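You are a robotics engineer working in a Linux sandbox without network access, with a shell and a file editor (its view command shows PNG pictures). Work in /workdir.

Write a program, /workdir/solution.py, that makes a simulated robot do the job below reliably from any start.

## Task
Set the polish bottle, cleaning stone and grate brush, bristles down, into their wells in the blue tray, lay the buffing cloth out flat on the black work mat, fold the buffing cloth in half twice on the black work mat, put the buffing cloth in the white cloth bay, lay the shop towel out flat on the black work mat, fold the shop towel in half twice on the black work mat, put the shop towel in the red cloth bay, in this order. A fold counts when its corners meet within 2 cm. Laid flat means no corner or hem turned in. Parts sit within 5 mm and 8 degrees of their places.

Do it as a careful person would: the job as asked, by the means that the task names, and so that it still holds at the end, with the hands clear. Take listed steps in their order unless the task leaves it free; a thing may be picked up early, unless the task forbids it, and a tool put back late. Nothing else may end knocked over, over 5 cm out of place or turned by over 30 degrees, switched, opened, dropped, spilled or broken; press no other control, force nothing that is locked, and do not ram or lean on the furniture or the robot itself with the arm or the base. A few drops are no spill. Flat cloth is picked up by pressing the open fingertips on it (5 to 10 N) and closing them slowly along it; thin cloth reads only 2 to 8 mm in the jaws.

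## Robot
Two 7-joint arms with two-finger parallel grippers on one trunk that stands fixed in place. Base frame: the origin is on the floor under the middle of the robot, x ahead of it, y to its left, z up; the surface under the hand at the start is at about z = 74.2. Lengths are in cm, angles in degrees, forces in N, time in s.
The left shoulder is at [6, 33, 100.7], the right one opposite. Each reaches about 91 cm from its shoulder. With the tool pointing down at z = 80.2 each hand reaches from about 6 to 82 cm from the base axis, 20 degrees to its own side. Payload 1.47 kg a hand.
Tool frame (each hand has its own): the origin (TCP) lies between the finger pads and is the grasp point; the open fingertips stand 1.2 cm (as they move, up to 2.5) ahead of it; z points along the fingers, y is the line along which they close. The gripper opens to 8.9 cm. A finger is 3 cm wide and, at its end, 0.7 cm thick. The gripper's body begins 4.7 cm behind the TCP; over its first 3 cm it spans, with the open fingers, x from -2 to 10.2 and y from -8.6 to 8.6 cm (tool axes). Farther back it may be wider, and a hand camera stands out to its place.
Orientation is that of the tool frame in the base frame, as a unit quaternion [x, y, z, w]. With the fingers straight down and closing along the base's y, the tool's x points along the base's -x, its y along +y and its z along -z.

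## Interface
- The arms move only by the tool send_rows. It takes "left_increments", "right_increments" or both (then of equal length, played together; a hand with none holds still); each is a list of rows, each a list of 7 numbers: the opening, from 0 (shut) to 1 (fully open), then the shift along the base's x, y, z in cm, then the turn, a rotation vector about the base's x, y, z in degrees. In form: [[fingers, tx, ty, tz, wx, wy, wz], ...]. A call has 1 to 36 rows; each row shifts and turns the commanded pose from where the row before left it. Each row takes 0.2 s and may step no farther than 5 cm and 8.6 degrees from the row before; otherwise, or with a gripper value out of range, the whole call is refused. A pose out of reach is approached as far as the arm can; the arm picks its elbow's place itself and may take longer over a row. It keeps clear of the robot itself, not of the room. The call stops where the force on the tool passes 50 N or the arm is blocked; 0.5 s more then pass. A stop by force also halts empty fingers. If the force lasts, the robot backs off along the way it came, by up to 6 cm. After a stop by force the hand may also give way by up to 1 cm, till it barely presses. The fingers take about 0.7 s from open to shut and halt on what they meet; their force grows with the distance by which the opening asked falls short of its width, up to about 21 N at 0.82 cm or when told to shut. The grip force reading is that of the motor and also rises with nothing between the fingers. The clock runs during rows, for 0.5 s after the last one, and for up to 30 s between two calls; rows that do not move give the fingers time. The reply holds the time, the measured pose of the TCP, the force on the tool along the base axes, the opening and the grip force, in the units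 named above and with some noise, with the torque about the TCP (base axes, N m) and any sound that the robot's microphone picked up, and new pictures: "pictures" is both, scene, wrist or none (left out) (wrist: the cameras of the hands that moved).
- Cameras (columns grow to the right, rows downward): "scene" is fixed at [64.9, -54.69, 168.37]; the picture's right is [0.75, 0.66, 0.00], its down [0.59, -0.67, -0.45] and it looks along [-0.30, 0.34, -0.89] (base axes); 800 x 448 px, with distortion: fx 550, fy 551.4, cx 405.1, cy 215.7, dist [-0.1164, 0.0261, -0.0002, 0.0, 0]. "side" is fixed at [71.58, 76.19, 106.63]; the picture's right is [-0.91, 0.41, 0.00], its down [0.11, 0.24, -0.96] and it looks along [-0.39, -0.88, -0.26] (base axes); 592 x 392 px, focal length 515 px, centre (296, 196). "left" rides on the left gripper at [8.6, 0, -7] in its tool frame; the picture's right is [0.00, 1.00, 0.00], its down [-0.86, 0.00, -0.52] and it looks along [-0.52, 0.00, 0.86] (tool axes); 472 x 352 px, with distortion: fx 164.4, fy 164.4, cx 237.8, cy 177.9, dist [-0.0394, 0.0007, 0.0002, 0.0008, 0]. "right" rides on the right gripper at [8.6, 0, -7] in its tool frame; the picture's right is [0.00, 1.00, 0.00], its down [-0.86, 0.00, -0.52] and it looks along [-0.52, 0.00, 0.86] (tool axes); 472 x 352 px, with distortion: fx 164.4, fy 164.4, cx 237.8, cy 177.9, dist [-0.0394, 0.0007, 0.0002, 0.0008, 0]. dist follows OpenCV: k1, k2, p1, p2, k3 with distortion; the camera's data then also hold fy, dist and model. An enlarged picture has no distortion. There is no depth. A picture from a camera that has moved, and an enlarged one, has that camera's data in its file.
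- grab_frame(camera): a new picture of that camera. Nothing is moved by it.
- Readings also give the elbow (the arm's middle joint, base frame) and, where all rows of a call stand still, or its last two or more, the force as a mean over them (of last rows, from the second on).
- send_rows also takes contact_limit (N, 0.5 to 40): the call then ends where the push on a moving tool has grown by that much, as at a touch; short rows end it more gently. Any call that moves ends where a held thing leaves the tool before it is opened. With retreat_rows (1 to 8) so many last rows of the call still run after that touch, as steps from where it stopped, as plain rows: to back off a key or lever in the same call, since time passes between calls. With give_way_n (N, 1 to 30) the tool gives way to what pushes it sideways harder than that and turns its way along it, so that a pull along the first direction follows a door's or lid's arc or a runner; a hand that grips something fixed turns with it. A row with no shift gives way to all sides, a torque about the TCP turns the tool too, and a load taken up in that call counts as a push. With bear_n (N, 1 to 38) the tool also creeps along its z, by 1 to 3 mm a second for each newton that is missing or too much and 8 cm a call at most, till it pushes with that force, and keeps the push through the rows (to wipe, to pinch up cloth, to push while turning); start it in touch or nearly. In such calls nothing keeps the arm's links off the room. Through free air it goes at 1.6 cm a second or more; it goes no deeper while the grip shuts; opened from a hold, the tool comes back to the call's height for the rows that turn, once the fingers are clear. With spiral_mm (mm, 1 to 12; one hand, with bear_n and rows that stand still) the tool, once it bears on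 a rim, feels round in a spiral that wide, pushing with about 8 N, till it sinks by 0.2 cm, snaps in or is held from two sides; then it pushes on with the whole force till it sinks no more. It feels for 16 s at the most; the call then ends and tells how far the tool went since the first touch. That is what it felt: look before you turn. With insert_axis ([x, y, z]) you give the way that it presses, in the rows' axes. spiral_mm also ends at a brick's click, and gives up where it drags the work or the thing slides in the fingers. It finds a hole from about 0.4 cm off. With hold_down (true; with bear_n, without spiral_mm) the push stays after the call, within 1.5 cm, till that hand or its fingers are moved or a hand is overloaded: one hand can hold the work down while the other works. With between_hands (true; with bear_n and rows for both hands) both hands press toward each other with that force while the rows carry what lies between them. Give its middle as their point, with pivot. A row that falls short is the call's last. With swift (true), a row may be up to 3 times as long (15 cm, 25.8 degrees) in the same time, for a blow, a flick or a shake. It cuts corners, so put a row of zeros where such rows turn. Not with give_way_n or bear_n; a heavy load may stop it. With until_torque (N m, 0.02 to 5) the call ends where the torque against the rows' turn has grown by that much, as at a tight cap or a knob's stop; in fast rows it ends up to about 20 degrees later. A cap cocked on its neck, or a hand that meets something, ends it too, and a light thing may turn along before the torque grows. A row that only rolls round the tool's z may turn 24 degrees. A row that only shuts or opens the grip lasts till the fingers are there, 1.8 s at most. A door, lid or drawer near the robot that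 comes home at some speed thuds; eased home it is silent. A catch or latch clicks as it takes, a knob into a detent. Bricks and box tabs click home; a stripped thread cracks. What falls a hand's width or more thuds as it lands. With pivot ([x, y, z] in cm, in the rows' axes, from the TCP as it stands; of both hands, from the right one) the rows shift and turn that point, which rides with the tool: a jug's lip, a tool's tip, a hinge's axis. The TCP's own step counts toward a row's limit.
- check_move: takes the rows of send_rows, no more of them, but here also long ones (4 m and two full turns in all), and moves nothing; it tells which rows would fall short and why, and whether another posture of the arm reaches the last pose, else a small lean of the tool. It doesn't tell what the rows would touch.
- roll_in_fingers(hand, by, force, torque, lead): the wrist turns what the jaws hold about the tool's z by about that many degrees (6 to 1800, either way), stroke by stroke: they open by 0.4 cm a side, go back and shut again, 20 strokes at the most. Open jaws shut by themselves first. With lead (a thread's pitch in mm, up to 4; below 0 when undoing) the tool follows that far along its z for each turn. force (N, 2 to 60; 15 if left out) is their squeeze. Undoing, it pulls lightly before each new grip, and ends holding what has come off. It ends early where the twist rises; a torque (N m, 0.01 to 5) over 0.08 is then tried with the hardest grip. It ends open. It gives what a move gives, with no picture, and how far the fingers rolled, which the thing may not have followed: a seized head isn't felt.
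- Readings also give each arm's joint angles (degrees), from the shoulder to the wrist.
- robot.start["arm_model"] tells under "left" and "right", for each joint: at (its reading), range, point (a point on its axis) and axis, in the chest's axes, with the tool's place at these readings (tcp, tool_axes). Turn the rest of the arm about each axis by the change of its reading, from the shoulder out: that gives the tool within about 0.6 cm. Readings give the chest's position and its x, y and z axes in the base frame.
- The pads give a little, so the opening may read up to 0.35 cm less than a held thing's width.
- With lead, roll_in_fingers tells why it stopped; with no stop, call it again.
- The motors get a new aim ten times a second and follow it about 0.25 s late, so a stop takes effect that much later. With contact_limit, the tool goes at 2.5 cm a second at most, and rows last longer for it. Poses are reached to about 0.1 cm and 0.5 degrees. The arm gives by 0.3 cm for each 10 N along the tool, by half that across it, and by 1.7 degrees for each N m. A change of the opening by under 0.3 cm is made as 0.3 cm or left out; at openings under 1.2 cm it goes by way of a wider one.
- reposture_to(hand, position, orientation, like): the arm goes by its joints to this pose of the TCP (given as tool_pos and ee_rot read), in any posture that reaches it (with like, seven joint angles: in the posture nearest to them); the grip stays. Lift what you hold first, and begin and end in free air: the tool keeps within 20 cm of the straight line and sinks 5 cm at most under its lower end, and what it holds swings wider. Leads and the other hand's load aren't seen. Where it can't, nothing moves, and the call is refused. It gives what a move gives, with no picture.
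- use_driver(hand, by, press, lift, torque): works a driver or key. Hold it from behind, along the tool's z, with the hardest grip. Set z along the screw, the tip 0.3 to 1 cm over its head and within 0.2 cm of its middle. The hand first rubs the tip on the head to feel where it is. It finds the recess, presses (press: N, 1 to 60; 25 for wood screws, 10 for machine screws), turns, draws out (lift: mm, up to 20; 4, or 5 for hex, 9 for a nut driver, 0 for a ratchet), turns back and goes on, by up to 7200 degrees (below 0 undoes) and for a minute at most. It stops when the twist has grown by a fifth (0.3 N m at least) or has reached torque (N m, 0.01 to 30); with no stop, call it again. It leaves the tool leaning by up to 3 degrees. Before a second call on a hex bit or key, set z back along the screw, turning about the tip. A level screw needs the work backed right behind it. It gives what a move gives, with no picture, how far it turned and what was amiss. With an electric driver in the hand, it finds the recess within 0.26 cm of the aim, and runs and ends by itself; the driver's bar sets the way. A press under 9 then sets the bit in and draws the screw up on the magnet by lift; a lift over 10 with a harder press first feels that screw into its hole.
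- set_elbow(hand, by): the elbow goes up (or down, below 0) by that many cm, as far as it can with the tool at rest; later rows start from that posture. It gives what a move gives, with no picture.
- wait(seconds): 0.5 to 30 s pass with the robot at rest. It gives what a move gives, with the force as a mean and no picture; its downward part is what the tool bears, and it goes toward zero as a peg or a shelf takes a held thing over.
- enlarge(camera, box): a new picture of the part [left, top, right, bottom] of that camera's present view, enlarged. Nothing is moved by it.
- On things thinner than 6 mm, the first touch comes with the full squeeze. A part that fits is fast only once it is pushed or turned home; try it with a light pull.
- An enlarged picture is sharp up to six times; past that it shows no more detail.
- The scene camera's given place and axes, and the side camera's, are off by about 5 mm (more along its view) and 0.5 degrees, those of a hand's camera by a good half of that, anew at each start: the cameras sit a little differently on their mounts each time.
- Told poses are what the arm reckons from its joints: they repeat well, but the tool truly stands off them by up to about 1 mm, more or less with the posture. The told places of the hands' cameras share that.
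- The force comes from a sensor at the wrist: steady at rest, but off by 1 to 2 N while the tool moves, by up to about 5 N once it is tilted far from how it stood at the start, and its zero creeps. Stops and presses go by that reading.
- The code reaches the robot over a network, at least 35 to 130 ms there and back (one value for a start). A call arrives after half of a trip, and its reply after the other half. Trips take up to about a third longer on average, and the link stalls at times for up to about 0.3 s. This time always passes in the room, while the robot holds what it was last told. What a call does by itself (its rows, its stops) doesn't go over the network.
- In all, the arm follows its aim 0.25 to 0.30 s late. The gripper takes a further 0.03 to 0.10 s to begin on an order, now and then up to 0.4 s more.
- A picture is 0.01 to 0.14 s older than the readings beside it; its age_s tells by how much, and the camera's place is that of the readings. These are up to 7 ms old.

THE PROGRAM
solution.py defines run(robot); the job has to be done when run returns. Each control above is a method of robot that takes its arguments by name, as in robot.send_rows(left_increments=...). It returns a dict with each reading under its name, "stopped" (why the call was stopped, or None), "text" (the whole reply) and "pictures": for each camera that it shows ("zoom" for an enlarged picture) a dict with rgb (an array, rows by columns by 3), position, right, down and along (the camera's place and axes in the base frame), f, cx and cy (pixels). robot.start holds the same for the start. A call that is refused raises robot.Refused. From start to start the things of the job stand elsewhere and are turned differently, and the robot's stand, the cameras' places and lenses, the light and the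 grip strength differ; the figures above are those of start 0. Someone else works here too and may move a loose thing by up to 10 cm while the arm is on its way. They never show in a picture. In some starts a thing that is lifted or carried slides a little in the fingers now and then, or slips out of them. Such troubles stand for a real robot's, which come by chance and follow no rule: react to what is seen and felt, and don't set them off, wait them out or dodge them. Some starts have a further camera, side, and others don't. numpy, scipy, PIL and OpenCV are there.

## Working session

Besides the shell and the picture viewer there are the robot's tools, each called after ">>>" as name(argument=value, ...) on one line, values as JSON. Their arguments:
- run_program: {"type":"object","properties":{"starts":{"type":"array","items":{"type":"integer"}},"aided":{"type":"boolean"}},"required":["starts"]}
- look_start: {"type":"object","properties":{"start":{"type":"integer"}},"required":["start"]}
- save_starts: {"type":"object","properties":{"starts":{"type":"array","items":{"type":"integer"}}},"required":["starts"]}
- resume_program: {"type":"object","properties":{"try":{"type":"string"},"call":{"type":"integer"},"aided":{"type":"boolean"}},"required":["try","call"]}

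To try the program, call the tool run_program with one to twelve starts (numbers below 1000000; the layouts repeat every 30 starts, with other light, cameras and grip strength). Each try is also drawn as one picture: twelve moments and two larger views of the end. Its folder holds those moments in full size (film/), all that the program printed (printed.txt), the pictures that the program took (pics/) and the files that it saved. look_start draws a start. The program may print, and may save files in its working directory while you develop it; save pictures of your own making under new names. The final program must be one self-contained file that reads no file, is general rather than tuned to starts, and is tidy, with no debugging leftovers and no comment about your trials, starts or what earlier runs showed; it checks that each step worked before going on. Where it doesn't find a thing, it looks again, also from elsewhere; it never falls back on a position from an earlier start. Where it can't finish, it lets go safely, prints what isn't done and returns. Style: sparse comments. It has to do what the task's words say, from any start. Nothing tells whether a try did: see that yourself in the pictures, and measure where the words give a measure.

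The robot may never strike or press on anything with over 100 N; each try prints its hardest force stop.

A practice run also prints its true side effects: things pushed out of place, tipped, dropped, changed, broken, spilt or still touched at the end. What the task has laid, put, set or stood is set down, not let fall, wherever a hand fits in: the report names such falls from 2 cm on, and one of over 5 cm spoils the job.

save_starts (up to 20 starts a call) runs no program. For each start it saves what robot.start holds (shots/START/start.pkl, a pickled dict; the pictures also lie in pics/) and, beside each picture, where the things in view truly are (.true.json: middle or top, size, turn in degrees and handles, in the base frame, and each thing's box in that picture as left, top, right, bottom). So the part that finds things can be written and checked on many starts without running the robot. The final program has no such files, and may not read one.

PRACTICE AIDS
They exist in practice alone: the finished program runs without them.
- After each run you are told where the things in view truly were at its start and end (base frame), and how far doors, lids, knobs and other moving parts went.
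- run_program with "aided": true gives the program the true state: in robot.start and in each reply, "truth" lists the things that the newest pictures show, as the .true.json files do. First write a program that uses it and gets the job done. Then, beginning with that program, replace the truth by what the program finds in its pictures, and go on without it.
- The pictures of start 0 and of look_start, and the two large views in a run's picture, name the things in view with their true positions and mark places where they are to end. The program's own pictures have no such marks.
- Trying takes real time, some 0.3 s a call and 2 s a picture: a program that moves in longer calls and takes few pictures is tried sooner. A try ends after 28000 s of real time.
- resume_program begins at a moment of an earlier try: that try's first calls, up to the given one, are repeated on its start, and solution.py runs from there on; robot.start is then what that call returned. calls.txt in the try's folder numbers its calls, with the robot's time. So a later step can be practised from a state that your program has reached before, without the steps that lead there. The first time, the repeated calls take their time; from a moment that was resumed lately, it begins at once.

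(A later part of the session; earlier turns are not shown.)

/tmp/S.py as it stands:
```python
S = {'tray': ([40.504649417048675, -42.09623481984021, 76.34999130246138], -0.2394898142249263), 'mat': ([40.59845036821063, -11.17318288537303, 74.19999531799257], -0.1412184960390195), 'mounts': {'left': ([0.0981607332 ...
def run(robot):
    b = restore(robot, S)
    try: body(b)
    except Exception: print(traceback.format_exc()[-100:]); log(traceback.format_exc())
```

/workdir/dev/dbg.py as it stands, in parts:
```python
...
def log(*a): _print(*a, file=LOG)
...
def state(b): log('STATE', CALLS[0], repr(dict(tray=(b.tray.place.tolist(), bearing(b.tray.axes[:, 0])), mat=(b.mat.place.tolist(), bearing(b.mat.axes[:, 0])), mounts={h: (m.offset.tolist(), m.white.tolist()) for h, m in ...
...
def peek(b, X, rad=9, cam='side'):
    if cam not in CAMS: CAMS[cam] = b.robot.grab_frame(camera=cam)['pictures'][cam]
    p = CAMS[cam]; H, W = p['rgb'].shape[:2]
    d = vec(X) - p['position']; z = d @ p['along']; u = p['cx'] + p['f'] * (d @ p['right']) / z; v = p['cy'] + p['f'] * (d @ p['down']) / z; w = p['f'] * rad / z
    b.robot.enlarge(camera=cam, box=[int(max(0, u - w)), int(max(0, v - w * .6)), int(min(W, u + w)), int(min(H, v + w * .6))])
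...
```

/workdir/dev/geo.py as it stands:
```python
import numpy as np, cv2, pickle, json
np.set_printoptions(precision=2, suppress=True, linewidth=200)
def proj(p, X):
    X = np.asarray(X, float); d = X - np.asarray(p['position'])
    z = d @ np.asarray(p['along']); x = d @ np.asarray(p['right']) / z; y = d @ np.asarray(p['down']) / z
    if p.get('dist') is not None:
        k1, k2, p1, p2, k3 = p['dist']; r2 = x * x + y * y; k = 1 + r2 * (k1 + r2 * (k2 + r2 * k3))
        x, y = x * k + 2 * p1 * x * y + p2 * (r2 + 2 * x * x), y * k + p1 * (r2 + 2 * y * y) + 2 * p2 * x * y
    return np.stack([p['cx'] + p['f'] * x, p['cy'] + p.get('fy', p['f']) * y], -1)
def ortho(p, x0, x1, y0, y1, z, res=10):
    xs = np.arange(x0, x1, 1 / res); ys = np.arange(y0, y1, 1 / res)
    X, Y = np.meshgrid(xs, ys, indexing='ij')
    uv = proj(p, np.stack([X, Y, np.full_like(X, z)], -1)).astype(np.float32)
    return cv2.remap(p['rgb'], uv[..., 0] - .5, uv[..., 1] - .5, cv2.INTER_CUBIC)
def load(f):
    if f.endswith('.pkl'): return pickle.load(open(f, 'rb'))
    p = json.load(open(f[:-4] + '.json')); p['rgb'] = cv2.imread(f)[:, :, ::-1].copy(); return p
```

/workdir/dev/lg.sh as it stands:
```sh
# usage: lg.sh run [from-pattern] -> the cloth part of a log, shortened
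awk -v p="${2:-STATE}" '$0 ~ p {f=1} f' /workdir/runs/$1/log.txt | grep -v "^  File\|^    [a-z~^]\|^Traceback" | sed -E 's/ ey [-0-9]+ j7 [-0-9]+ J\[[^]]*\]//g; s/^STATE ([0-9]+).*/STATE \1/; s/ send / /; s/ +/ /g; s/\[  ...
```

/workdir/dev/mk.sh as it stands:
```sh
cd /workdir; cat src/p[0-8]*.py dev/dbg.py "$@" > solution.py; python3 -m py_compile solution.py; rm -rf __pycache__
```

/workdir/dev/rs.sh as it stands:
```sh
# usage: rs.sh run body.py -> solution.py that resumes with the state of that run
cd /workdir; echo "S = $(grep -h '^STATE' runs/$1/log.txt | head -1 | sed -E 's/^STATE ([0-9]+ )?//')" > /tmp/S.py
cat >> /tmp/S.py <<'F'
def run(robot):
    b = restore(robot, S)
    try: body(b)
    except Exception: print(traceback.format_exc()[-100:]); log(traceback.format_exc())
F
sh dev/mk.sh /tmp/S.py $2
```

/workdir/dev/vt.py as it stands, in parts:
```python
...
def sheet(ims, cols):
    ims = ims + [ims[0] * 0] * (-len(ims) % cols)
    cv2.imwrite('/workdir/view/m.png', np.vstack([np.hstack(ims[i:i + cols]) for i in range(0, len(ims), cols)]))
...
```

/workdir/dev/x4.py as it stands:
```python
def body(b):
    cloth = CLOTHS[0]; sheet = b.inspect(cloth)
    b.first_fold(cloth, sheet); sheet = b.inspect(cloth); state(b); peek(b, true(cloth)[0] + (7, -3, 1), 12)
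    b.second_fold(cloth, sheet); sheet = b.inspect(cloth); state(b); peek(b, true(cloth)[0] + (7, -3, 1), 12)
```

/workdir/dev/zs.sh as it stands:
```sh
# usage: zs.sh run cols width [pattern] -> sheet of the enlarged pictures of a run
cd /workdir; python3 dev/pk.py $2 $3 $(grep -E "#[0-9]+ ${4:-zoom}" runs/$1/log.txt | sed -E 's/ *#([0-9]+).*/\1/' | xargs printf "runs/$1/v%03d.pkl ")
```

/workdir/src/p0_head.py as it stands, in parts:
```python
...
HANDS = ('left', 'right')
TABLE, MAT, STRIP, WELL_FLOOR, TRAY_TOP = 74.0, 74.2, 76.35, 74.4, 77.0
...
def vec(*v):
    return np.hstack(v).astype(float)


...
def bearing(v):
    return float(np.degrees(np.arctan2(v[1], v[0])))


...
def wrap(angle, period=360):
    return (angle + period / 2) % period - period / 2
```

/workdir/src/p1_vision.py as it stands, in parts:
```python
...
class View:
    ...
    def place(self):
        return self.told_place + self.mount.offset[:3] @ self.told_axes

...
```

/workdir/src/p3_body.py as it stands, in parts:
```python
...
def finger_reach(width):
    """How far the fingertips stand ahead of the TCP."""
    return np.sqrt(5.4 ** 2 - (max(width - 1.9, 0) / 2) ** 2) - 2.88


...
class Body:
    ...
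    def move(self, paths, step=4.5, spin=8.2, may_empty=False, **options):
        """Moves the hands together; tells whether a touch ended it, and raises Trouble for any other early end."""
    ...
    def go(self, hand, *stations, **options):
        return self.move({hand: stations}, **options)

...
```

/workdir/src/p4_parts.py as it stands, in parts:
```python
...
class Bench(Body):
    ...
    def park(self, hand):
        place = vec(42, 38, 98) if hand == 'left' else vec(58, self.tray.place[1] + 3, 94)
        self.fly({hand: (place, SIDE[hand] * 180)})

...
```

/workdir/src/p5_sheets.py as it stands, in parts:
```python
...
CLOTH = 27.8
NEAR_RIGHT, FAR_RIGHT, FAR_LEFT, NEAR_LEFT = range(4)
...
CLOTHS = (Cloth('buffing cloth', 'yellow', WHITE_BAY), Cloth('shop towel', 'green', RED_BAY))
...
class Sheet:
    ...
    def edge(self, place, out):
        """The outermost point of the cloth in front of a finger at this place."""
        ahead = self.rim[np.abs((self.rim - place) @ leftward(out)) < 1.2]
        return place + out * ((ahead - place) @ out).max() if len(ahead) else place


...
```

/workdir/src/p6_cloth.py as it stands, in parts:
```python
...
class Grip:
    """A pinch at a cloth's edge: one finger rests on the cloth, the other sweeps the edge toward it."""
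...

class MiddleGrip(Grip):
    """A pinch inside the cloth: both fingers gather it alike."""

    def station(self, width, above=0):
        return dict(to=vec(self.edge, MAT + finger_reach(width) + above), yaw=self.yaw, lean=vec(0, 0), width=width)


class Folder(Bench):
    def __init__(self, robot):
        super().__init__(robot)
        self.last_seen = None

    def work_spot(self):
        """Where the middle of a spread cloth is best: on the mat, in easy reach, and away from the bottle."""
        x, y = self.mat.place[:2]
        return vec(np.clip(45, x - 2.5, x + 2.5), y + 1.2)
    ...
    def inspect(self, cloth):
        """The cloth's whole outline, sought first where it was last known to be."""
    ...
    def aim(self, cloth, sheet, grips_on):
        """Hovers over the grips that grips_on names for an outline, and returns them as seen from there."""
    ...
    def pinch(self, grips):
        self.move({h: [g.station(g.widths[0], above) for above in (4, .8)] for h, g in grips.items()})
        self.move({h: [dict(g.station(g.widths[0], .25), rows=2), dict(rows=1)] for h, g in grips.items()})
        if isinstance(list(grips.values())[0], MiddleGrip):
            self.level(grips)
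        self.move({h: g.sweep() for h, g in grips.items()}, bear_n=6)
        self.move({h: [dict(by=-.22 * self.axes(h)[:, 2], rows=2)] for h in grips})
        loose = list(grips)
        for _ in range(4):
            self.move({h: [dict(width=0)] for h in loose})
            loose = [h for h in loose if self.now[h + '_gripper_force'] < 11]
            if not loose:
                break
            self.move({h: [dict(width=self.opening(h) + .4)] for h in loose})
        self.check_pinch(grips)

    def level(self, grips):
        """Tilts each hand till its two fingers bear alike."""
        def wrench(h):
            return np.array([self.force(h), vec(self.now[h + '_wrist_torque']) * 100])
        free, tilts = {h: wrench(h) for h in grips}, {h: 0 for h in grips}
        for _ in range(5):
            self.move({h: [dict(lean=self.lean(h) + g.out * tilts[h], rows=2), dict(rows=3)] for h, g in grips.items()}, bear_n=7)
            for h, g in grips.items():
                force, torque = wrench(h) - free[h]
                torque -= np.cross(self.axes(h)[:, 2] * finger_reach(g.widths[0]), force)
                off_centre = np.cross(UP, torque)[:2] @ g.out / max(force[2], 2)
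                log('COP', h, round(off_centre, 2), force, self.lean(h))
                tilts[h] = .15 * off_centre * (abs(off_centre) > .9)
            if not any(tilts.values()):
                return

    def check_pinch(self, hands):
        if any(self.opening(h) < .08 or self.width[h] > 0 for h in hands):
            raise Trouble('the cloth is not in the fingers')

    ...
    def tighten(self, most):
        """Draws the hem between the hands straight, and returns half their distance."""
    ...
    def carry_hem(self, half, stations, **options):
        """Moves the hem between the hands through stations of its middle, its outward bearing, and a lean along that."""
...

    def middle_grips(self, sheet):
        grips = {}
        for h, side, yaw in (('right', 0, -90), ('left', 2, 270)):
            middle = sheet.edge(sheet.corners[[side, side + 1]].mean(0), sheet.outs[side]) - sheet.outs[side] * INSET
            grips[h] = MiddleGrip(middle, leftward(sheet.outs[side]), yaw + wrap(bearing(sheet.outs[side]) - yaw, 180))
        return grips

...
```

View /workdir/start0/pics/000_scene.png

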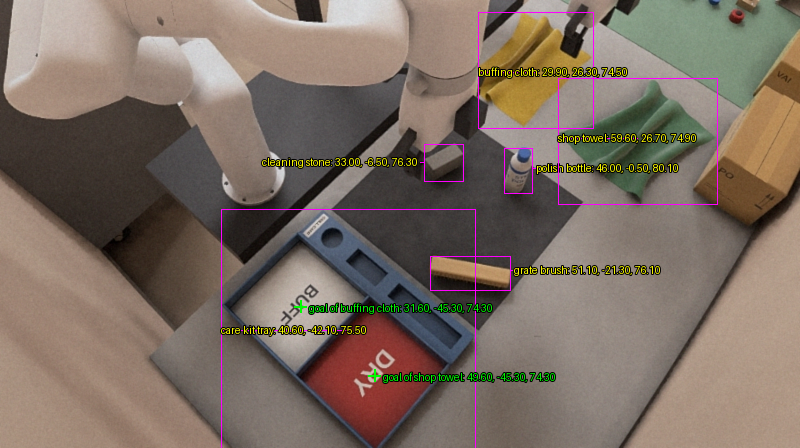

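```bash
cd /workdir && ls runs/057_start0 | grep -v pkl; grep -n "def first_fold" -A22 runs/057_start0/*.py 2>/dev/null | head -60; sh dev/lg.sh 057_start0 first_fold 230 | head -40
```

```text
calls.txt
film
film.png
log.txt
pics
printed.txt
solution.py
1085:    def first_fold(self, cloth, sheet):
1086-        """Far corners onto near corners."""
1087-        self.pinch(self.aim(cloth, sheet, self.far_grips))
1088-        out = unit(sheet.outs[1] - sheet.outs[3])
1089-        self.move({h: [dict(by=vec(-out * 1.5, 3))] for h in HANDS}, step=2)
1090-        half = self.tighten(1.5)
1091-        goal, angle = sheet.corners[[NEAR_LEFT, NEAR_RIGHT]].mean(0), bearing(-sheet.outs[3])
1092-        self.carry_hem(half, [(vec(goal + toward(angle) * s, z), angle, lean) for s, z, lean in FLIP], step=2)
1093-        self.smooth_off(HANDS, -toward(angle), 2)
1094-
1095-
1096-FLIP = ((20.8, 83.5, 0), (15.9, 86.5, 0), (9.9, 85, 5), (6, 80.5, 12), (2.6, 78.3, 12))
1097-import pickle, time, traceback
1098-np.set_printoptions(precision=2, suppress=True, linewidth=200)
1099-_print = print
1100-LOG = open('log.txt', 'w', buffering=1)
1101-TRUTH = {}
1102-CALLS = [0]
1103-def log(*a): _print(*a, file=LOG)
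1104-SAID = []
1105-def print(*a):
1106-    log('PRINT', *a); SAID.append(1)
1107-    if len(SAID) < 4: _print(*[str(x)[:110] for x in a])
first_fold (buffing cloth [area 702 corners [[30.0,-22.8],[57.7,-23.8],[57.3,3.0],[30.1,4.7]] sides [27.65 26.85 27.35 27.54] gaps [0.15 0.43 0.34 0.28]])
aim (buffing cloth [area 702 corners [[30.0,-22.8],[57.7,-23.8],[57.3,3.0],[30.1,4.7]] sides [27.65 26.85 27.35 27.54] gaps [0.15 0.43 0.34 0.28]] )
 #15 t208.0 l [56.13 1.11 86.16] F[0.1,-0.2,0.0] op 0.0 gf 15.8 r [56.45 -22.08 86.07] F[-0.1,0.3,0.8] op 0.0 gf 16.8 
 #16 look right
 #17 look left
 -> aim {right:[[57.75 -22.14] yaw -90] left:[[57.45 1.29] yaw 270]}
pinch ({right:[[57.75 -22.14] yaw -90] left:[[57.45 1.29] yaw 270]})
 #18 t210.2 l [56.53 1.36 77.27] F[0.0,0.0,0.3] op 4.61 gf 0.1 r [56.89 -22.17 77.36] F[0.4,0.1,0.6] op 4.54 gf 0.1 
 #19 t211.4 l [56.59 1.33 76.76] F[0.1,-0.3,0.1] op 4.61 gf 0.2 r [56.71 -22.18 76.74] F[-0.3,0.6,0.7] op 4.54 gf 0.0 
 #20 t214.4 {'bear_n': 6} l [54.9 1.25 76.79] F[1.6,-0.6,4.0] op 0.67 gf 2.2 r [55.07 -22.14 76.73] F[1.8,-0.6,4.3] op 0.58 gf 0.0 
 #21 t215.4 l [54.7 1.28 76.8 ] F[1.8,-0.4,2.0] op 0.67 gf 2.6 r [54.85 -22.12 76.74] F[1.6,-0.2,2.8] op 0.58 gf 0.0 
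 #22 t216.4 l [54.7 1.28 76.77] F[0.8,-0.4,2.3] op 0.19 gf 18.5 r [54.86 -22.11 76.73] F[1.0,-0.4,2.6] op 0.19 gf 21.5 
 #23 t217.6 l [53.12 1.35 79.71] F[-0.1,-0.4,0.3] op 0.19 gf 18.2 r [53.33 -22.13 79.6 ] F[0.0,0.0,0.4] op 0.19 gf 20.8 
tighten (1.50)
 #24 t219.4 {'contact_limit': 2} l [53.12 1.67 79.69] F[0.1,-1.5,-0.1] op 0.19 gf 17.7 r [53.32 -22.54 79.62] F[-0.2,1.7,0.4] op 0.19 gf 21.0 6 (left hand): the force on the tool changed by as much as w
 #25 t220.4 l [53.12 1.68 79.69] F[0.1,-1.3,0.1] op 0.19 gf 17.5 r [53.32 -22.51 79.61] F[-0.4,1.5,0.6] op 0.19 gf 21.0 
 -> tighten 12.10
 #26 t224.3 l [32.82 2.99 78.27] F[0.0,-0.1,0.3] op 0.19 gf 18.3 r [32.53 -21.11 78.27] F[0.1,0.3,0.1] op 0.19 gf 21.3 
 #27 look side
 true [[30.0,4.9,74.3],[30.2,-23.0,74.3],[33.1,-22.6,75.9],[33.4,4.9,75.9]] d [27.9 3.3 27.5 3.8 27.7 28.1] open 0.48 top 77.3
 #28 t227.2 l [27.38 3.02 81.11] F[0.4,-0.7,0.1] op 2.4 gf 0.1 r [27.14 -21.1 81.04] F[-0.5,0.4,0.2] op 2.4 gf 0.1 
 #29 look side
 true [[30.0,4.9,74.3],[30.3,-23.1,74.3],[30.2,-22.5,75.6],[31.4,4.9,75.5]] d [28. 1.4 27.4 1.8 27.4 28. ] open 0.5 top 75.8
inspect (buffing cloth)
 #30 t229.9 l [43.85 2.44 93.9 ] F[0.1,-0.2,0.3] op 2.4 gf 0.0 r [43.88 -21.5 94.04] F[-0.2,0.3,0.2] op 2.4 gf 0.1 
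 #31 look left
 #32 look right
 -> inspect [area 372 corners [[29.4,-22.8],[43.3,-23.9],[44.1,3.9],[30.2,4.9]] sides [13.99 27.85 13.95 27.71] gaps [0.23 0.28 0.61 0.37]]
STATE 32
```

```bash
cd /workdir && cat dev/e22.py | cut -c1-260; cat dev/e24.py | cut -c1-260;  cat dev/e25.py | cut -c1-260; grep -n "def fold\|def flip\|def bay\|def to_bay" -A18 dev/lib1.py | cut -c1-220 | head -90
```

```text
def run(robot):
    b = Bot(robot); N = 'buffing cloth'; b.snap('right'); b.cloth(N)
    c = np.array(b.truth[N]['own_corners'])[:, :2]; yl = (c[0, 1] + c[3, 1]) / 2; yr = (c[1, 1] + c[2, 1]) / 2
    b.path({'left': [D(p=[53, -16, 85], yaw=180, lean=(0, 0))], 'right': [D(p=[35, -18, 85], yaw=0, lean=(0, 0))]}); b.show('turned')
    plough2(b, {'right': ([36.3, yr + 3.3], (0, -1), (-1, 0), 0, 0)}, w=4.6, drop=.165)
    b.go('right', D(d=[-.6, 0, .5], lean=(14, 0), n=3)); b.zoom('right', ZB); b.zoom('left', ZB); b.cloth(N)
    plough2(b, {'left': ([47.7, yr + 3.3], (0, -1), (1, 0), 0, 180)}, w=4.6, drop=.165, high=80)
    b.zoom('right', ZB); b.zoom('left', ZB); b.cloth(N)
    if min(b.last[h + '_opening'] for h in H) < .1: return
    S = {'left': 0, 'right': 12}
    b.path({h: [D(p=[b.pos(h)[0], yr + 4.3, 80], lean=(S[h], 0))] for h in H}, step=2); b.zoom('right', ZB); b.zoom('left', ZB); b.cloth(N)
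    X = {h: b.pos(h)[0] for h in H}; ym = (yl + yr) / 2
    b.path({h: [D(p=[X[h], y, z], lean=(S[h], -l)) for y, z, l in ((yr + 7, 83.5, 0), (ym - 2, 86.5, 0), (ym + 4, 85, 10), (yl - 5, 80, 25))] for h in H}, step=2); b.show('over'); b.zoom('right', ZB); b.zoom('left', ZB); b.cloth(N)
    b.path({h: [D(p=[X[h], yl - 1.8, 77.5], lean=(S[h], -30))] for h in H}, step=1); b.show('down'); b.zoom('right', ZB); b.zoom('left', ZB); b.cloth(N)
    b.path({h: [D(g=2 / 8.9, d=[0, .5, .3], n=2), D(n=2)] for h in H}); b.zoom('right', ZB); b.zoom('left', ZB); b.cloth(N)
    b.path({h: [D(d=[0, 2, 1.5], n=3), D(d=[0, 0, 3]), D(d=[0, -6, 2], lean=(S[h], 0))] for h in H}); b.zoom('right', ZB); b.zoom('left', ZB); b.cloth(N)
def run(robot):
    b = Bot(robot); N = 'buffing cloth'; h = 'right'; yc = -9.7; xg = 41.0; m = 3.6
    press_drag(b, {h: ([36.2, 1.6], (0, .8), 0)}, force=3, z=74.6)
    b.go(h, D(p=[38, -2, 84])); b.zoom(h, ZB); b.cloth(N)
    b.go(h, D(p=[xg, -9, 84], yaw=0)); b.snap(h); b.cloth(N)
    plough2(b, {h: ([xg, yc + m], (0, -1), (1, 0), 0, 0)}, w=m + 1.2, drop=.25, most=4.5)
    b.zoom(h, ZB); b.cloth(N)
    if b.last[h + '_opening'] < .1: return
    b.go(h, D(d=[0, 1.5, 4.5]), D(d=[0, 3.5, 4]), D(d=[0, 4, 2.5]), D(d=[0, 1, 4]), step=2); b.zoom(h, ZB); b.cloth(N)
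    bx, by = 36.6, -45.3; by += xg - 42
    b.go(h, D(z=102), D(p=[bx + 4, by + 10, 102], yaw=-180), D(p=[bx - 8, by, 99], yaw=-270), D(p=[bx - 12, by, 92], lean=(-30, 0)), D(n=3)); b.zoom(h, ZB); b.cloth(N)
    for x, z in ((-9.5, 88.5), (-3.5, 86), (1, 82.5), (5.2, 77.8)):
        b.go(h, D(p=[bx + x, by, z], lean=(-30, 0)), step=1.5); b.zoom(h, ZB); b.cloth(N)
    b.go(h, D(g=2.4 / 8.9, d=[.8, 0, .3], n=2), D(d=[1, 0, 2], n=3), D(d=[0, 0, 3]), D(p=[bx, by - 2, 88], lean=(0, 0), g=1)); b.snap(h); b.cloth(N)
def run(robot):
    b = Bot(robot); N = 'buffing cloth'; yl, yr = 3.95, -23.75
    S = {'left': -8, 'right': 15}; X = {'left': 47.9, 'right': 35.55}; ym = (yl + yr) / 2; tl = 12
    b.path({h: [D(p=[X[h], y, z], lean=(S[h], -l)) for y, z, l in ((yr + 7, 83.5, 0), (ym - 2, 86.5, 0), (ym + 4, 85, 5), (yl - 6, 80.5, tl))] for h in H}, step=2); b.show('over'); b.cloth(N)
    b.path({h: [D(p=[X[h], yl - 3.1 + 2.5 * np.sin(np.radians(tl)), 78.3], lean=(S[h], -tl))] for h in H}, step=1); b.show('down'); b.zoom('right', ZB); b.zoom('left', ZB); b.cloth(N)
    b.path({h: [D(g=2.4 / 8.9, d=[0, .8, 0], n=2), D(n=1)] for h in H}); b.zoom('right', ZB); b.zoom('left', ZB); b.cloth(N)
    b.path({h: [D(d=[0, 3, .3], n=3), D(d=[0, 0, 3]), D(d=[0, -6, 2], lean=(S[h], 0))] for h in H}); b.zoom('right', ZB); b.zoom('left', ZB); b.cloth(N)
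    h = 'right'
    b.path({'left': [D(p=[42, 30, 95], lean=(0, 0))], 'right': [D(p=[38, -4, 88], lean=(0, 0))]})
    b.go(h, D(p=[41.8, 2, 84], yaw=0)); b.snap(h); b.cloth(N)
    plough2(b, {h: ([41.8, yl - 3.7], (0, 1), (1, 0), 0, 0)}, w=5.2, drop=.25, most=4.5)
    b.zoom(h, ZB); b.cloth(N)
    if b.last[h + '_opening'] < .1: return
    b.go(h, D(d=[0, -2, 5]), D(d=[0, -4, 9]), step=2); b.zoom(h, ZB); b.cloth(N)
    bx, by = 36.6, -45.3
    b.go(h, D(z=102), D(p=[bx + 4, by + 10, 102], yaw=-140), D(p=[bx, by + 6.5, 99], yaw=-180), D(p=[bx, by + 6.2, 89], lean=(0, 15)), D(n=3)); b.zoom(h, ZB); b.cloth(N)
    b.go(h, D(p=[bx, by + 4, 86], lean=(0, 20)), D(p=[bx, by + 0, 81.5]), step=1.5); b.zoom(h, ZB); b.cloth(N)
    b.go(h, D(p=[bx, by - 4.6, 78.3]), step=1.5); b.zoom(h, ZB); b.cloth(N)
    b.go(h, D(g=2.4 / 8.9, d=[0, -.8, .3], n=2), D(d=[0, -1, 2], n=3), D(d=[0, 0, 3]), D(p=[bx, by - 2, 88], lean=(0, 0), g=1)); b.snap(h); b.cloth(N)
171:def fold1(b, N, mx, my):
172-    Y = (270, -270); w = 4.6
173-    both(b, [(mx, 88)], 13, my, Y)
174-    c = np.array(b.truth[N]['own_corners'])[:, :2]; L = (c[0] + c[3]) / 2; R = (c[1] + c[2]) / 2
175-    pinch(b, {'left': (L + [-w / 2, -1.6], (1, 0), 270), 'right': (R + [-w / 2, 1.6], (1, 0), -270)}, share=.5, w=w, n=9)
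176-    if min(b.last[h + '_opening'] for h in H) < .1: return
177-    half = np.linalg.norm(b.pos('left') - b.pos('right')) / 2; cy = (b.pos('left') + b.pos('right'))[1] / 2; x = L[0]
178-    both(b, [(x, 79)], half, cy, Y); half = taut(b)
179-    both(b, [(x, 91), (mx - 13, 94, D(n=6)), (mx - 13, 90.3, D(n=4))], half, cy, Y, step=3); b.snap('scene'); b.cloth(N)
180-    pts = [(mx - 8, 88.2, 0), (mx - 4, 85, 10), (mx + 2, 80.5, 25), (mx + 6.5, 77.2, 35)]
181-    b.path({h: [D(p=[q[0], cy + s * half, q[1]], lean=(-q[2], 0)) for q in pts] for h, s in SS}, step=1.5); b.show('laid')
182-    b.path({h: [D(g=1.6 / 8.9, d=[.6, 0, .3], n=2), D(d=[3, 0, 1.5], n=3)] for h, s in SS})
183-    b.path({h: [D(d=[0, 0, 3])] for h in H}); both(b, [(mx + 2, 88)], 11, my, Y); b.snap('left'); b.snap('right'); b.cloth(N)
184-    return True
185-def corner_tcp(P, o, th, w):
186-    o = np.array(o, float); s, c = np.sin(np.radians(th)), np.cos(np.radians(th))
187-    return np.array(P) - tip(w) * np.r_[-o * s, -c] - 1.5 * np.r_[o * c, -s]
188-def pinch2(b, spots, w=4.6, force=6, n=9, mid=.7, high=83):
189-    "spots: hand -> (low corner xyz, outward, lean angle, yaw)"
--
198:def fold2_lay(b, N, my, dy=1):
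199-    P0 = {h: b.pos(h) for h in H}; L0 = {h: b.lean(h) for h in H}
200-    b.path({h: [D(d=[0, 0, 4])] for h in H}, step=2); b.zoom('right', ZB); b.zoom('left', ZB)
201-    b.path({h: [D(d=[0, 0, 10])] for h in H}, step=2); b.show('up'); b.zoom('right', ZB); b.zoom('left', ZB); b.cloth(N)
202-    pts = [(-8, 15, 0), (-8, 13.5, 0), (-3, 11.4, 0), (1, 8.2, 10), (7, 3.7, 20), (11.5, .6, 25)]
203-    b.path({h: [D(p=[P0[h][0], my + dy * q[0], P0[h][2] + q[1]], lean=L0[h] + (0, -dy * q[2])) for q in pts] for h in H}, step=1.5); b.show('laid'); b.zoom('right', ZB); b.cloth(N)
204-    b.path({h: [D(g=1.8 / 8.9, d=[0, dy * .6, .3], n=2), D(d=[0, dy * 3, 1.5], n=3)] for h, s in SS})
205-    b.path({h: [D(d=[0, 0, 3]), D(d=[s * 3, s * 10, 6])] for h, s in SS}); b.snap('left'); b.snap('right'); b.cloth(N)
206-def lay_flat(b, N, mx, my, rel=2.5):
207-    Y = (270, -90); w = 4.4; m = 3.3
208-    b.path({h: [D(z=96)] for h in H}); both(b, [(42, 96)], 13, 22, Y); b.snap('left'); b.cloth(N)
209-    c = np.array(b.truth[N]['own_corners'])[:, :2]; u = (c[3] - c[2]) / np.linalg.norm(c[3] - c[2]); o = np.array([u[1], -u[0]]); a = np.degrees(np.arctan2(-u[0], u[1]))
210-    pinch(b, {'left': (c[3] - 1.7 * u - m * o, o, 270 + a), 'right': (c[2] + 1.7 * u - m * o, o, -90 + a)}, z=74.1, w=w, n=9, tilt=1.2); b.zoom('left', ZB); b.zoom('right', ZB)
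211-    if min(b.last[h + '_opening'] for h in H) < .1: return
212-    half = np.linalg.norm(b.pos('left') - b.pos('right')) / 2; cy = (b.pos('left') + b.pos('right'))[1] / 2
213-    both(b, [(43, 80)], half, cy, Y); half = taut(b, 3)
214-    both(b, [(42, 86), (35, 104)], half, cy, Y)
215-    both(b, [(mx - 18, 104), (mx - 18, 104, D(n=3))], half, my, Y); b.cloth(N)
216-    both(b, [(mx - 13, 101.5), (mx + 5, 84), (mx + 11, 76.8 + rel)], half, my, Y, step=2); b.show('laid'); b.zoom('left', ZB); b.cloth(N)
--
226:def fold1(b, N, mx, my, xc):
227-    Y = (270, -90); w = 4.6
228-    both(b, [(mx, 86)], 13, my, Y); b.snap('right')
229-    c = np.array(b.truth[N]['own_corners'])[:, :2]; L = (c[0] + c[3]) / 2; R = (c[1] + c[2]) / 2
230-    pinch(b, {'left': (L + [-w / 2, -1.6], (1, 0), 270), 'right': (R + [-w / 2, 1.6], (1, 0), -90)}, share=.5, w=w, n=9); b.snap('left'); b.cloth(N)
231-    if min(b.last[h + '_opening'] for h in H) < .1: return
232-    half = np.linalg.norm(b.pos('left') - b.pos('right')) / 2; cy = (b.pos('left') + b.pos('right'))[1] / 2; x = L[0]
233-    both(b, [(x, 79)], half, cy, Y); half = taut(b)
234-    both(b, [(x, 91), (xc - 19.5, 94, D(n=6)), (xc - 19.5, 90.3, D(n=4))], half, cy, Y, step=3); b.snap('scene'); b.cloth(N)
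235-    pts = [(xc - 14.5, 88.2, 0), (xc - 10.5, 85, 10), (xc - 4.5, 80.5, 25), (xc, 77.2, 35)]
236-    b.path({h: [D(p=[q[0], cy + s * half, q[1]], lean=(-q[2], 0)) for q in pts] for h, s in SS}, step=1.5); b.show('laid')
237-    b.path({h: [D(g=1.6 / 8.9, d=[.6, 0, .3], n=2), D(d=[3, 0, 1.5], n=3)] for h, s in SS})
238-    b.path({h: [D(d=[0, 0, 3])] for h in H}); both(b, [(xc - 6, 92)], 12, my, Y); b.snap('right'); b.cloth(N)
239-    return True
240-def finish_grip(b, hands):
241-    b.path({h: [D(d=-.22 * b.R(h)[:, 2], n=2)] for h in hands}); b.path({h: [D(g=0)] for h in hands})
242-    for k in range(3):
243-        weak = [h for h in hands if b.last[h + '_gripper_force'] < 11]
244-        if not weak: break
--
260:def fold2_lay(b, N, yc, dy=1):
261-    "yc: where the crease ends"
262-    P0 = {h: b.pos(h) for h in H}; L0 = {h: b.lean(h) for h in H}
263-    b.path({h: [D(d=[0, 0, 3])] for h in H}, step=2); taut(b, 1.5); b.zoom('right', ZB); b.zoom('left', ZB); P1 = {h: b.pos(h) for h in H}
264-    b.path({h: [D(z=P0[h][2] + 14.2)] for h in H}, step=2); b.show('up'); b.zoom('right', ZB); b.zoom('left', ZB); b.cloth(N)
265-    pts = [(-18, 15, 10), (-18, 13.4, 10), (-13.5, 11.4, 10), (-9.5, 8.2, 12), (-4, 3.7, 20), (0, .6, 28)]
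266-    b.path({h: [D(p=[P1[h][0], yc + dy * q[0], P0[h][2] + q[1]], lean=L0[h] + (0, -dy * q[2])) for q in pts] for h in H}, step=1.5); b.show('laid'); b.zoom('right', ZB); b.cloth(N)
267-    if b.pos('left')[2] > 80: print(b.last['text']); return
268-    b.path({h: [D(g=1.8 / 8.9, d=[0, dy * .6, .3], n=2), D(d=[0, dy * 3, 1.5], n=3)] for h, s in SS})
269-    b.path({h: [D(d=[0, 0, 3]), D(d=[s * 1, s * 10, 8], lean=(0, 0))] for h, s in SS}); b.snap('left'); b.snap('right'); b.cloth(N)
270-def tcp_for(P, lean, yaw, w, out, side=None):
271-    "TCP such that the tip of the finger opposite to `out` has its inner face at P; side: which edge of the finger (unit xy) or None for its middle"
272-    R = ori(yaw, lean); y = R[:, 1] * np.sign(R[:2, 1] @ out); q = R[:, 2] * tip(max(w, 1.9)) - y * w / 2
273-    if side is not None: q = q + 1.5 * R[:, 0] * np.sign(R[:2, 0] @ side)
274-    return np.array(P) - q
275-def plough2(b, spots, w=4.4, drop=.3, force=6, n=9, mid=.8, high=83, z=74.2, each=False):
276-    "spots: hand -> (inner pad xy, out, side, side lean, yaw)"
277-    def pose(h, w):
278-        p, out, side, th, yaw = spots[h]; out = np.array(out, float); side = np.array(side, float)
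```

```bash
cd /workdir && grep -n "def smooth_off" -A10 runs/057_start0/solution.py; grep -n "own_corners\|buffing cloth" runs/057_start0/printed.txt | head; tail -5 runs/057_start0/calls.txt | cut -c1-200; cat dev/pk.py; cat dev/sv.py
```

```text
1035:    def smooth_off(self, hands, ahead, layers):
1036-        """Lets a folded edge go, and strokes it flat with the trailing finger."""
1037-        low = MAT + finger_reach(2.4) + .25 + .1 * layers
1038-        self.move({h: [dict(by=vec(ahead * .8, 0), width=2.4, rows=2), dict(by=vec(ahead * 1.6, 0), z=low + .5, lean=(0, 0), rows=3),
1039-                       dict(by=vec(ahead * 1, 0), z=low, rows=2), dict(by=vec(ahead * 2, 0), rows=3), dict(z=81)] for h in hands}, may_empty=True)
1040-
1041-    def fetch(self, cloth, sheet):
1042-        """Drags the cloth by a right corner with the left hand, so that the right hand can reach its far hem."""
1043-        mat, spot = self.mat.place[:2], self.work_spot()
1044-        by_far_corner = abs(sheet.corners[FAR_RIGHT][0] - mat[0]) < abs(sheet.corners[NEAR_RIGHT][0] - mat[0])
1045-        side, end = (1, 0) if by_far_corner else (3, 1)
131 227.2 s send_rows
132 227.3 s enlarge
133 229.9 s send_rows
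134 229.9 s grab_frame
135 230.0 s grab_frame
import sys; sys.path.insert(0,'/workdir/dev')
from geo import *
# usage: pk.py cols width files...
cols, w = int(sys.argv[1]), int(sys.argv[2]); ims = []
for f in sys.argv[3:]:
    im = load(f)['rgb'][:, :, ::-1]; im = cv2.resize(im, (w, int(im.shape[0] * w / im.shape[1])), interpolation=cv2.INTER_CUBIC if w > im.shape[1] else cv2.INTER_AREA)
    cv2.putText(im, '/'.join(f.split('/')[-2:])[4:-4], (4, 14), 0, .5, (0, 255, 255), 1); ims.append(im)
h = max(i.shape[0] for i in ims); ims = [np.vstack([i, np.zeros((h - i.shape[0], w, 3), np.uint8)]) for i in ims]
ims += [np.zeros((h, w, 3), np.uint8)] * (-len(ims) % cols)
cv2.imwrite('/workdir/view/m.png', np.vstack([np.hstack(ims[i:i + cols]) for i in range(0, len(ims), cols)]))
import sys; _a = sys.argv; sys.argv = ['x']; __name__ = 'x'
exec(open('/workdir/dev/pv.py').read()); exec(open('/workdir/src/p5_sheets.py').read())
# usage: sv.py cols res run:cloth:calls(,)[:z] ...  -> outline and corners, with the truth
def show(spec, res):
    run, k, calls, *z = spec.split(':'); cloth = CLOTHS[int(k)]; z = float(z[0]) if z else 74.3
    vs = [PV(f'/workdir/runs/{run}/v{int(c):03d}.pkl') for c in calls.split(',')]
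    t = [v.T[cloth.name] for v in vs if cloth.name in v.T][-1]; c = np.array(t['own_corners']); m = vec(t['centre'][:2])
    sh = find_sheet(cloth, vs, Grid(m - 22, m + 22, .15), z); r = max(np.abs(sh.rim - sh.centre).max() + 3, 11); r = 18 if r > 13 else 11; res = res * 18 / r; m = sh.centre
    x0, x1, y0, y1 = m[0] - r, m[0] + r, m[1] - r, m[1] + r
    g = Grid((x0, y0), (x1, y1), 1 / res); acc = 0; W = 1e-30
    for v in vs:
        rgb, seen = v.plan(g, z); w = (seen / (((g.xy - v.place[:2]) ** 2).sum(-1) + (v.place[2] - z) ** 2) ** 6)[..., None]; acc = acc + w * rgb; W = W + w
    im = acc / W; im = np.ascontiguousarray(np.clip(im * 170 / np.percentile(im, 95), 0, 255).astype(np.uint8)[::-1, ::-1, ::-1]); px = ticks(im, x0, x1, y0, y1, res)
    for p in sh.rim[::4]: cv2.circle(im, px(*p), 0, (255, 0, 255), -1)
    for p in sh.corners: cv2.drawMarker(im, px(*p), (255, 255, 0), 0, 8)
    for p in c: cv2.circle(im, px(p[0], p[1]), 3, (0, 0, 255), 1)
    cv2.putText(im, spec, (30, im.shape[0] - 6), 0, .4, (0, 255, 255))
    print(spec, 'whole', sh.is_whole, 'area', round(sh.area), 'sides', sh.sides, 'gaps', sh.gaps, 'open', t['lies_open'], 'z', c[:, 2], t['top_z'])
    n = int(36 * float(_a[2])); return cv2.resize(im, (n, n))
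if len(_a) > 3: sheet([show(s, float(_a[2])) for s in _a[3:]], int(_a[1]))
```

```bash
cd /workdir && cp src/p6_cloth.py dev/p6_old.py && python3 - <<'E'
import re
s=open('src/p6_cloth.py').read()
a=s.index('class MiddleGrip'); b=s.index('class Folder')
s=s[:a]+s[b:]
a=s.index('    def level(self'); b=s.index('    def check_pinch')
s=s[:a]+s[b:]
s=s.replace("""        if isinstance(list(grips.values())[0], MiddleGrip):
            self.level(grips)
""","")
a=s.index('    def middle_grips')
s=s[:a]+'''    def smooth_off(self, hands, ahead):
        """Lets a turned-over edge go, and unrolls it with the trailing finger."""
        self.move({h: [dict(by=vec(ahead * .8, 0), width=2.4, rows=2), dict(by=vec(ahead * 3, .3), rows=4), dict(z=82, lean=(0, 0))] for h in hands}, may_empty=True)

    def first_fold(self, cloth, sheet):
        """Far corners onto near corners."""
        self.pinch(self.aim(cloth, sheet, self.far_grips))
        self.move({h: [dict(by=vec(-sheet.outs[1] * 1.5, 3))] for h in HANDS}, step=2)
        half = self.tighten(1.5)
        goal, out = sheet.corners[[NEAR_LEFT, NEAR_RIGHT]].mean(0), sheet.outs[3]
        self.last_seen = goal - out * CLOTH / 4
        self.carry_hem(half, [(vec(goal - out * s, z), bearing(-out), lean) for s, z, lean in FLIP], step=2)
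        self.smooth_off(HANDS, out)

    def side_grip(self, sheet, side, layers):
        out = sheet.outs[side]
        return {'right': Grip(sheet.edge(sheet.corners[[side, (side + 1) % 4]].mean(0), out), out, -180 + wrap(bearing(out) + 90, 180), layers)}

    def second_fold(self, cloth, sheet):
        """Right end onto left end."""
        self.park('left')
        self.pinch(self.aim(cloth, sheet, lambda s: self.side_grip(s, 0, 2)))
        goal, out = sheet.corners[[FAR_LEFT, NEAR_LEFT]].mean(0), sheet.outs[2]
        self.last_seen = goal - out * CLOTH / 4
        self.go('right', dict(by=vec(-sheet.outs[0] * 1.5, 3)), *[dict(to=vec(goal - out * s, z), yaw=bearing(out) - 270, lean=-out * lean) for s, z, lean in FLIP], step=2)
        self.check_pinch(['right'])
        self.smooth_off(['right'], out)


TRAIL = ((-12, 101.5, 0), (5.6, 84, 10), (9.6, 79.3, 28), (10.2, 77.1, 35))
FLIP = ((20.8, 83.5, 0), (15.9, 86.5, 0), (9.9, 85, 5), (6, 80.5, 12), (2.3, 78.3, 12))
'''
open('src/p6_cloth.py','w').write(s)
E
sh dev/rs.sh 055_start0 dev/x4.py; echo ok
```

```text
ok
```

>>> resume_program(try="runs/060_start0", call=125, aided=true)

```text
start 0: the program ran to its end; ended at 264 s after 37 calls; force stops 0; side effects: none; picture: runs/062_start0/film.png
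truly, at the start (base frame, cm): polish bottle middle [46.0, -0.5, 80.1], turned 168.0 degrees; cleaning stone middle [33.0, -6.5, 76.3], turned -17.0 degrees; grate brush middle [51.1, -21.3, 76.1], turned -60.0 degrees; buffing cloth middle [29.9, 26.3, 74.5], its own corners [[19.6, 39.8, 74.1], [20.8, 13.5, 74.1], [39.4, 12.4, 74.1], [40.0, 38.9, 74.1]], 64% lying open; black work mat top [40.6, -11.1, 74.2], turned -90.0 degrees; white cloth bay top [31.6, -45.3, 74.3], turned -90.0 degrees; shop towel middle [59.6, 26.7, 74.9], its own corners [[54.1, 40.9, 74.1], [45.8, 15.9, 74.2], [67.5, 12.9, 74.1], [72.2, 38.2, 74.1]], 61% lying open; red cloth bay top [49.6, -45.3, 74.3], turned -90.0 degrees; care kit tray middle [40.6, -42.1, 75.5], turned -90.0 degrees
truly, at the end (base frame, cm): polish bottle middle [27.8, -32.5, 80.3], turned 168.0 degrees; cleaning stone middle [36.6, -32.5, 76.5], turned -90.0 degrees; grate brush middle [50.1, -32.5, 76.3], turned -90.0 degrees; buffing cloth middle [34.3, -2.1, 74.9], its own corners [[27.6, 4.7, 74.4], [29.5, 3.8, 75.8], [30.4, 4.8, 74.8], [28.8, 4.6, 75.7]], 25% lying open; black work mat top [40.6, -11.1, 74.2], turned -90.0 degrees; white cloth bay top [31.6, -45.3, 74.3], turned -90.0 degrees; shop towel middle [59.6, 26.7, 74.9], its own corners [[54.1, 40.9, 74.1], [45.8, 15.9, 74.2], [67.5, 12.9, 74.1], [72.2, 38.2, 74.1]], 61% lying open; red cloth bay top [49.6, -45.3, 74.3], turned -90.0 degrees; care kit tray middle [40.6, -42.1, 75.5], turned -90.0 degrees
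```

```bash
cd /workdir && sh dev/lg.sh 062_start0 STATE 190 | grep -v look; sh dev/zs.sh 062_start0 2 600
```

```text
STATE 0
inspect (buffing cloth)
 #1 t211.0 l [43.1 2.01 94.01] F[0.0,-0.3,-0.1] op 0.0 gf 15.5 r [43.08 -21.96 94.07] F[-0.2,0.3,0.7] op 0.0 gf 15.5 
 true [[27.5,4.6,74.3],[27.7,-23.1,74.3],[55.7,-23.7,74.3],[55.3,3.9,74.3]] d [27.7 28. 27.6 27.8 40. 38.6] open 0.99 top 74.7
 -> inspect [area 733 corners [[27.8,-22.9],[55.4,-23.9],[55.4,3.5],[27.6,4.4]] sides [27.62 27.42 27.76 27.36] gaps [0.2 0.36 0.37 0.17]]
first_fold (buffing cloth [area 733 corners [[27.8,-22.9],[55.4,-23.9],[55.4,3.5],[27.6,4.4]] sides [27.62 27.42 27.76 27.36] gaps [0.2 0.36 0.37 0.17]])
aim (buffing cloth [area 733 corners [[27.8,-22.9],[55.4,-23.9],[55.4,3.5],[27.6,4.4]] sides [27.62 27.42 27.76 27.36] gaps [0.2 0.36 0.37 0.17]] )
 #4 t213.4 l [54.03 1.75 86.13] F[0.0,-0.1,0.0] op 0.0 gf 16.5 r [54.12 -22.2 85.99] F[-0.2,0.2,0.6] op 0.0 gf 16.0 
 -> aim {right:[[55.55 -22.09] yaw -90] left:[[55.4 1.86] yaw 270]}
pinch ({right:[[55.55 -22.09] yaw -90] left:[[55.4 1.86] yaw 270]})
 #7 t215.6 l [54.41 1.89 77.16] F[0.1,-0.2,0.3] op 4.54 gf 0.1 r [54.66 -22.04 77.29] F[0.4,0.1,0.6] op 4.54 gf 0.0 
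 #8 t216.8 l [54.51 1.9 76.82] F[0.1,0.0,0.1] op 4.54 gf 0.0 r [54.56 -22.1 76.78] F[-0.2,-0.1,0.4] op 4.54 gf 0.0 
 #9 t219.8 {'bear_n': 6} l [52.81 1.88 76.78] F[2.1,0.1,3.7] op 0.61 gf 0.0 r [52.89 -22.11 76.74] F[0.7,-0.1,5.1] op 0.67 gf 0.8 
 #10 t220.8 l [52.65 1.92 76.79] F[1.5,-0.3,1.8] op 0.58 gf 0.1 r [52.7 -22.09 76.73] F[0.9,0.1,1.2] op 0.61 gf 0.1 
 #11 t221.8 l [52.63 1.88 76.77] F[1.6,0.4,2.6] op 0.19 gf 20.1 r [52.69 -22.09 76.73] F[0.7,0.5,0.3] op 0.19 gf 19.9 
 #12 t223.0 l [51.1 1.9 79.61] F[0.3,-0.2,0.0] op 0.19 gf 20.6 r [51.15 -22.06 79.74] F[0.1,-0.3,0.2] op 0.19 gf 19.8 
tighten (1.50)
 #13 t224.4 {'contact_limit': 2} l [51.07 2.1 79.7 ] F[0.1,-1.4,0.1] op 0.19 gf 21.1 r [51.21 -22.24 79.68] F[-0.2,1.3,0.3] op 0.19 gf 20.0 4 (right hand): the force on the tool changed by a
 #14 t225.4 l [51.07 2.09 79.71] F[0.2,-1.3,0.0] op 0.19 gf 21.2 r [51.21 -22.24 79.68] F[-0.3,1.0,0.4] op 0.19 gf 19.8 
 -> tighten 12.17
 #15 t229.2 l [30.07 2.9 78.2 ] F[0.0,-0.2,0.3] op 0.19 gf 20.8 r [30.01 -21.35 78.34] F[0.0,0.4,0.6] op 0.19 gf 20.0 
 #16 t232.6 l [26.19 2.89 82.03] F[0.3,0.1,0.0] op 2.4 gf 0.0 r [26.16 -21.37 81.96] F[-0.2,0.6,1.0] op 2.4 gf 0.0 
inspect (buffing cloth)
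 #17 t235.2 l [39.95 2.67 94.04] F[0.4,0.0,-0.1] op 2.4 gf 0.2 r [39.96 -21.3 94.04] F[-0.2,0.0,0.2] op 2.4 gf 0.1 
 #18 t237.6 repo {'hand': 'right','position': [39.96,-21.3,94.04],'orientation': [0.707,0.707,-0.001,0.0],'like': [19.01000601085956,np.float64(-20.388429985790548),0,139.6,0,65.6,-46.3]} r 
 true [[27.6,4.7,74.4],[28.1,-23.2,74.3],[28.6,-22.9,75.8],[29.1,4.7,75.7]] d [27.9 1.6 27.6 2. 27.7 28. ] open 0.5 top 75.8
 -> inspect [area 365 corners [[27.9,-22.9],[40.8,-23.9],[41.3,3.9],[27.6,4.6]] sides [12.91 27.81 13.7 27.56] gaps [0.14 0.45 0.48 0.2 ]]
STATE 20
 #22 zoom side
second_fold (buffing cloth [area 365 corners [[27.9,-22.9],[40.8,-23.9],[41.3,3.9],[27.6,4.6]] sides [12.91 27.81 13.7 27.56] gaps [0.14 0.45 0.48 0.2 ]])
 #23 t240.7 l [42.06 38.05 97.94] F[0.0,-0.4,-0.3] op 2.4 gf 0.0 
 #24 t243.1 repo {'hand': 'left','position': [42.06,38.05,97.94],'orientation': [1.0,-0.004,-0.001,0.0],'like': [7.9721037510587305,np.float64(-22.249568415159803),0,134.2,0,71.8,15.4]} l [4
aim (buffing cloth [area 365 corners [[27.9,-22.9],[40.8,-23.9],[41.3,3.9],[27.6,4.6]] sides [12.91 27.81 13.7 27.56] gaps [0.14 0.45 0.48 0.2 ]] )
 #25 t246.1 r [34.44 -21.82 85.99] F[-0.2,0.2,0.2] op 2.4 gf 0.0 
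 -> aim {right:[[34.1 -23. ] yaw -183]}
pinch ({right:[[34.1 -23. ] yaw -183]})
 #27 t247.5 r [34.1 -22.08 77.36] F[-0.1,0.2,0.6] op 4.64 gf 0.1 
 #28 t248.8 r [34.16 -22.03 76.79] F[-0.1,0.2,0.7] op 4.64 gf 0.1 
 #29 t251.8 {'bear_n': 6} r [34.3 -20.17 76.8 ] F[-3.7,-3.3,15.5] op 0.64 gf 1.1 
 #30 t252.8 r [34.25 -20.16 76.92] F[0.2,0.2,1.1] op 0.61 gf 0.5 
 #31 t253.8 r [34.26 -20.17 76.97] F[-0.2,0.0,1.9] op 0.29 gf 21.0 
 #32 t258.0 r [34.26 1.93 78.22] F[-0.3,-0.1,0.5] op 0.29 gf 20.8 
 #33 t260.3 r [34.64 5.7 82. ] F[-0.2,-0.1,0.8] op 2.43 gf 0.1 
inspect (buffing cloth)
 #34 t263.7 l [39.99 9.36 93.97] F[0.3,0.3,-0.3] op 2.4 gf 0.0 r [40.04 -14.67 93.93] F[0.2,-0.1,0.6] op 2.43 gf 0.1 
 true [[27.6,4.7,74.4],[29.5,3.8,75.8],[30.4,4.8,74.8],[28.8,4.6,75.7]] d [2.5 1.7 1.8 1.8 2.8 1.1] open 0.25 top 78.0
 -> inspect [area 172 corners [[26.1,-8.6],[40.2,-9.3],[41.8,3.8],[27.9,4.6]] sides [14.14 13.15 13.94 13.29] gaps [0.44 0.98 0.76 0.23]]
STATE 36
 #37 zoom side
```

View /workdir/view/m.png

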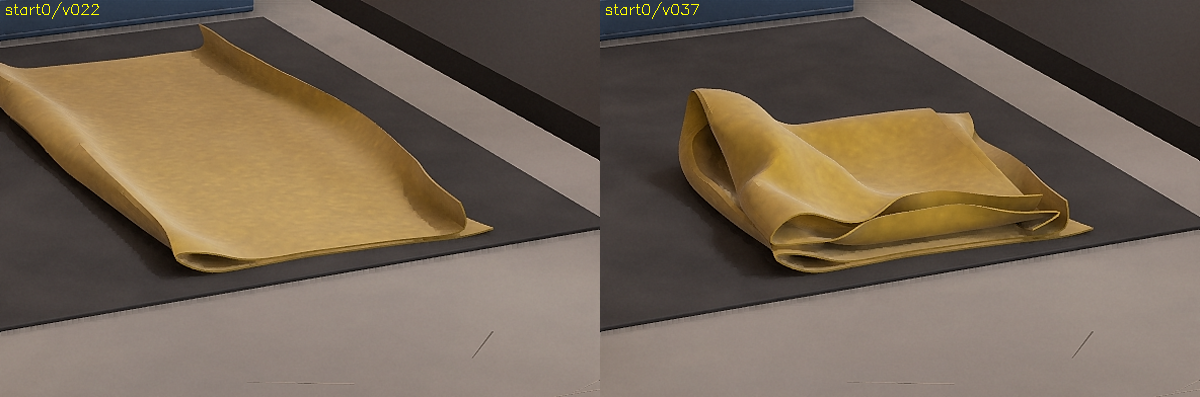

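```bash
cd /workdir && cat >> dev/dbg.py <<'E'
def tr(b, tag='', h='right'): log('TAG', tag); b.robot.grab_frame(camera=h)
def pats(b, ways, layers, hover=2.5):
    touch = MAT + finger_reach(0) + .1 * layers - .05
    b.move({h: [dict(z=max(b.place(h)[2], 82), width=0), dict(to=vec(w[0][0][0], 82), yaw=w[0][1], lean=(0, 0))] for h, w in ways.items()})
    b.move({h: [s for pts, yaw in w for s in [dict(to=vec(pts[0], touch + hover), yaw=yaw, rows=2)] + [dict(to=vec(p, touch + (.35 if k < len(pts) - 1 else 0)), rows=4) for k, p in enumerate(pts)] + [dict(rows=2), dict(z=touch + hover, rows=2)]] + [dict(z=84)] for h, w in ways.items()}, may_empty=True)
E
cat > dev/x5.py <<'E'
def body(b):
    cloth = CLOTHS[0]; b.last_seen = vec(35, -9); sheet = b.inspect(cloth); C = sheet.corners; X = vec(35, 0, 75)
    out = sheet.outs[1]
    def cr(m): return sheet.edge(C[1] + (C[2] - C[1]) * m, out) - out * 1.2
    pats(b, {'right': [([cr(m)], -90) for m in (.07, .22, .36)], 'left': [([cr(m)], 270) for m in (.68, .82, .95)]}, 2)
    b.go('left', dict(by=(0, 8, 0))); pats(b, {'right': [([cr(.5)], -90)]}, 2)
    tr(b, 'crease pressed'); peek(b, X, 12)
    out = sheet.outs[3]
    def hm(m): e = sheet.edge(C[0] + (C[3] - C[0]) * m, out); return [e - out * 3.2, e - out * .6]
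    pats(b, {'right': [(hm(m), -90) for m in (.06, .3)], 'left': [(hm(m), 270) for m in (.7, .94)]}, 2)
    sheet = b.inspect(cloth); state(b); peek(b, X, 12)
    b.second_fold(cloth, sheet); sheet = b.inspect(cloth); state(b); peek(b, X, 12)
    C = sheet.corners; out = sheet.outs[0]
    def cr(m): return sheet.edge(C[0] + (C[1] - C[0]) * m, out) - out * 1.4
    b.park('left'); pats(b, {'right': [([cr(m)], -180) for m in (.85, .5, .15)]}, 4, 4.5)
    sheet = b.inspect(cloth); state(b); peek(b, X, 12)
E
sh dev/rs.sh 055_start0 dev/x5.py; echo ok
```

```text
ok
```

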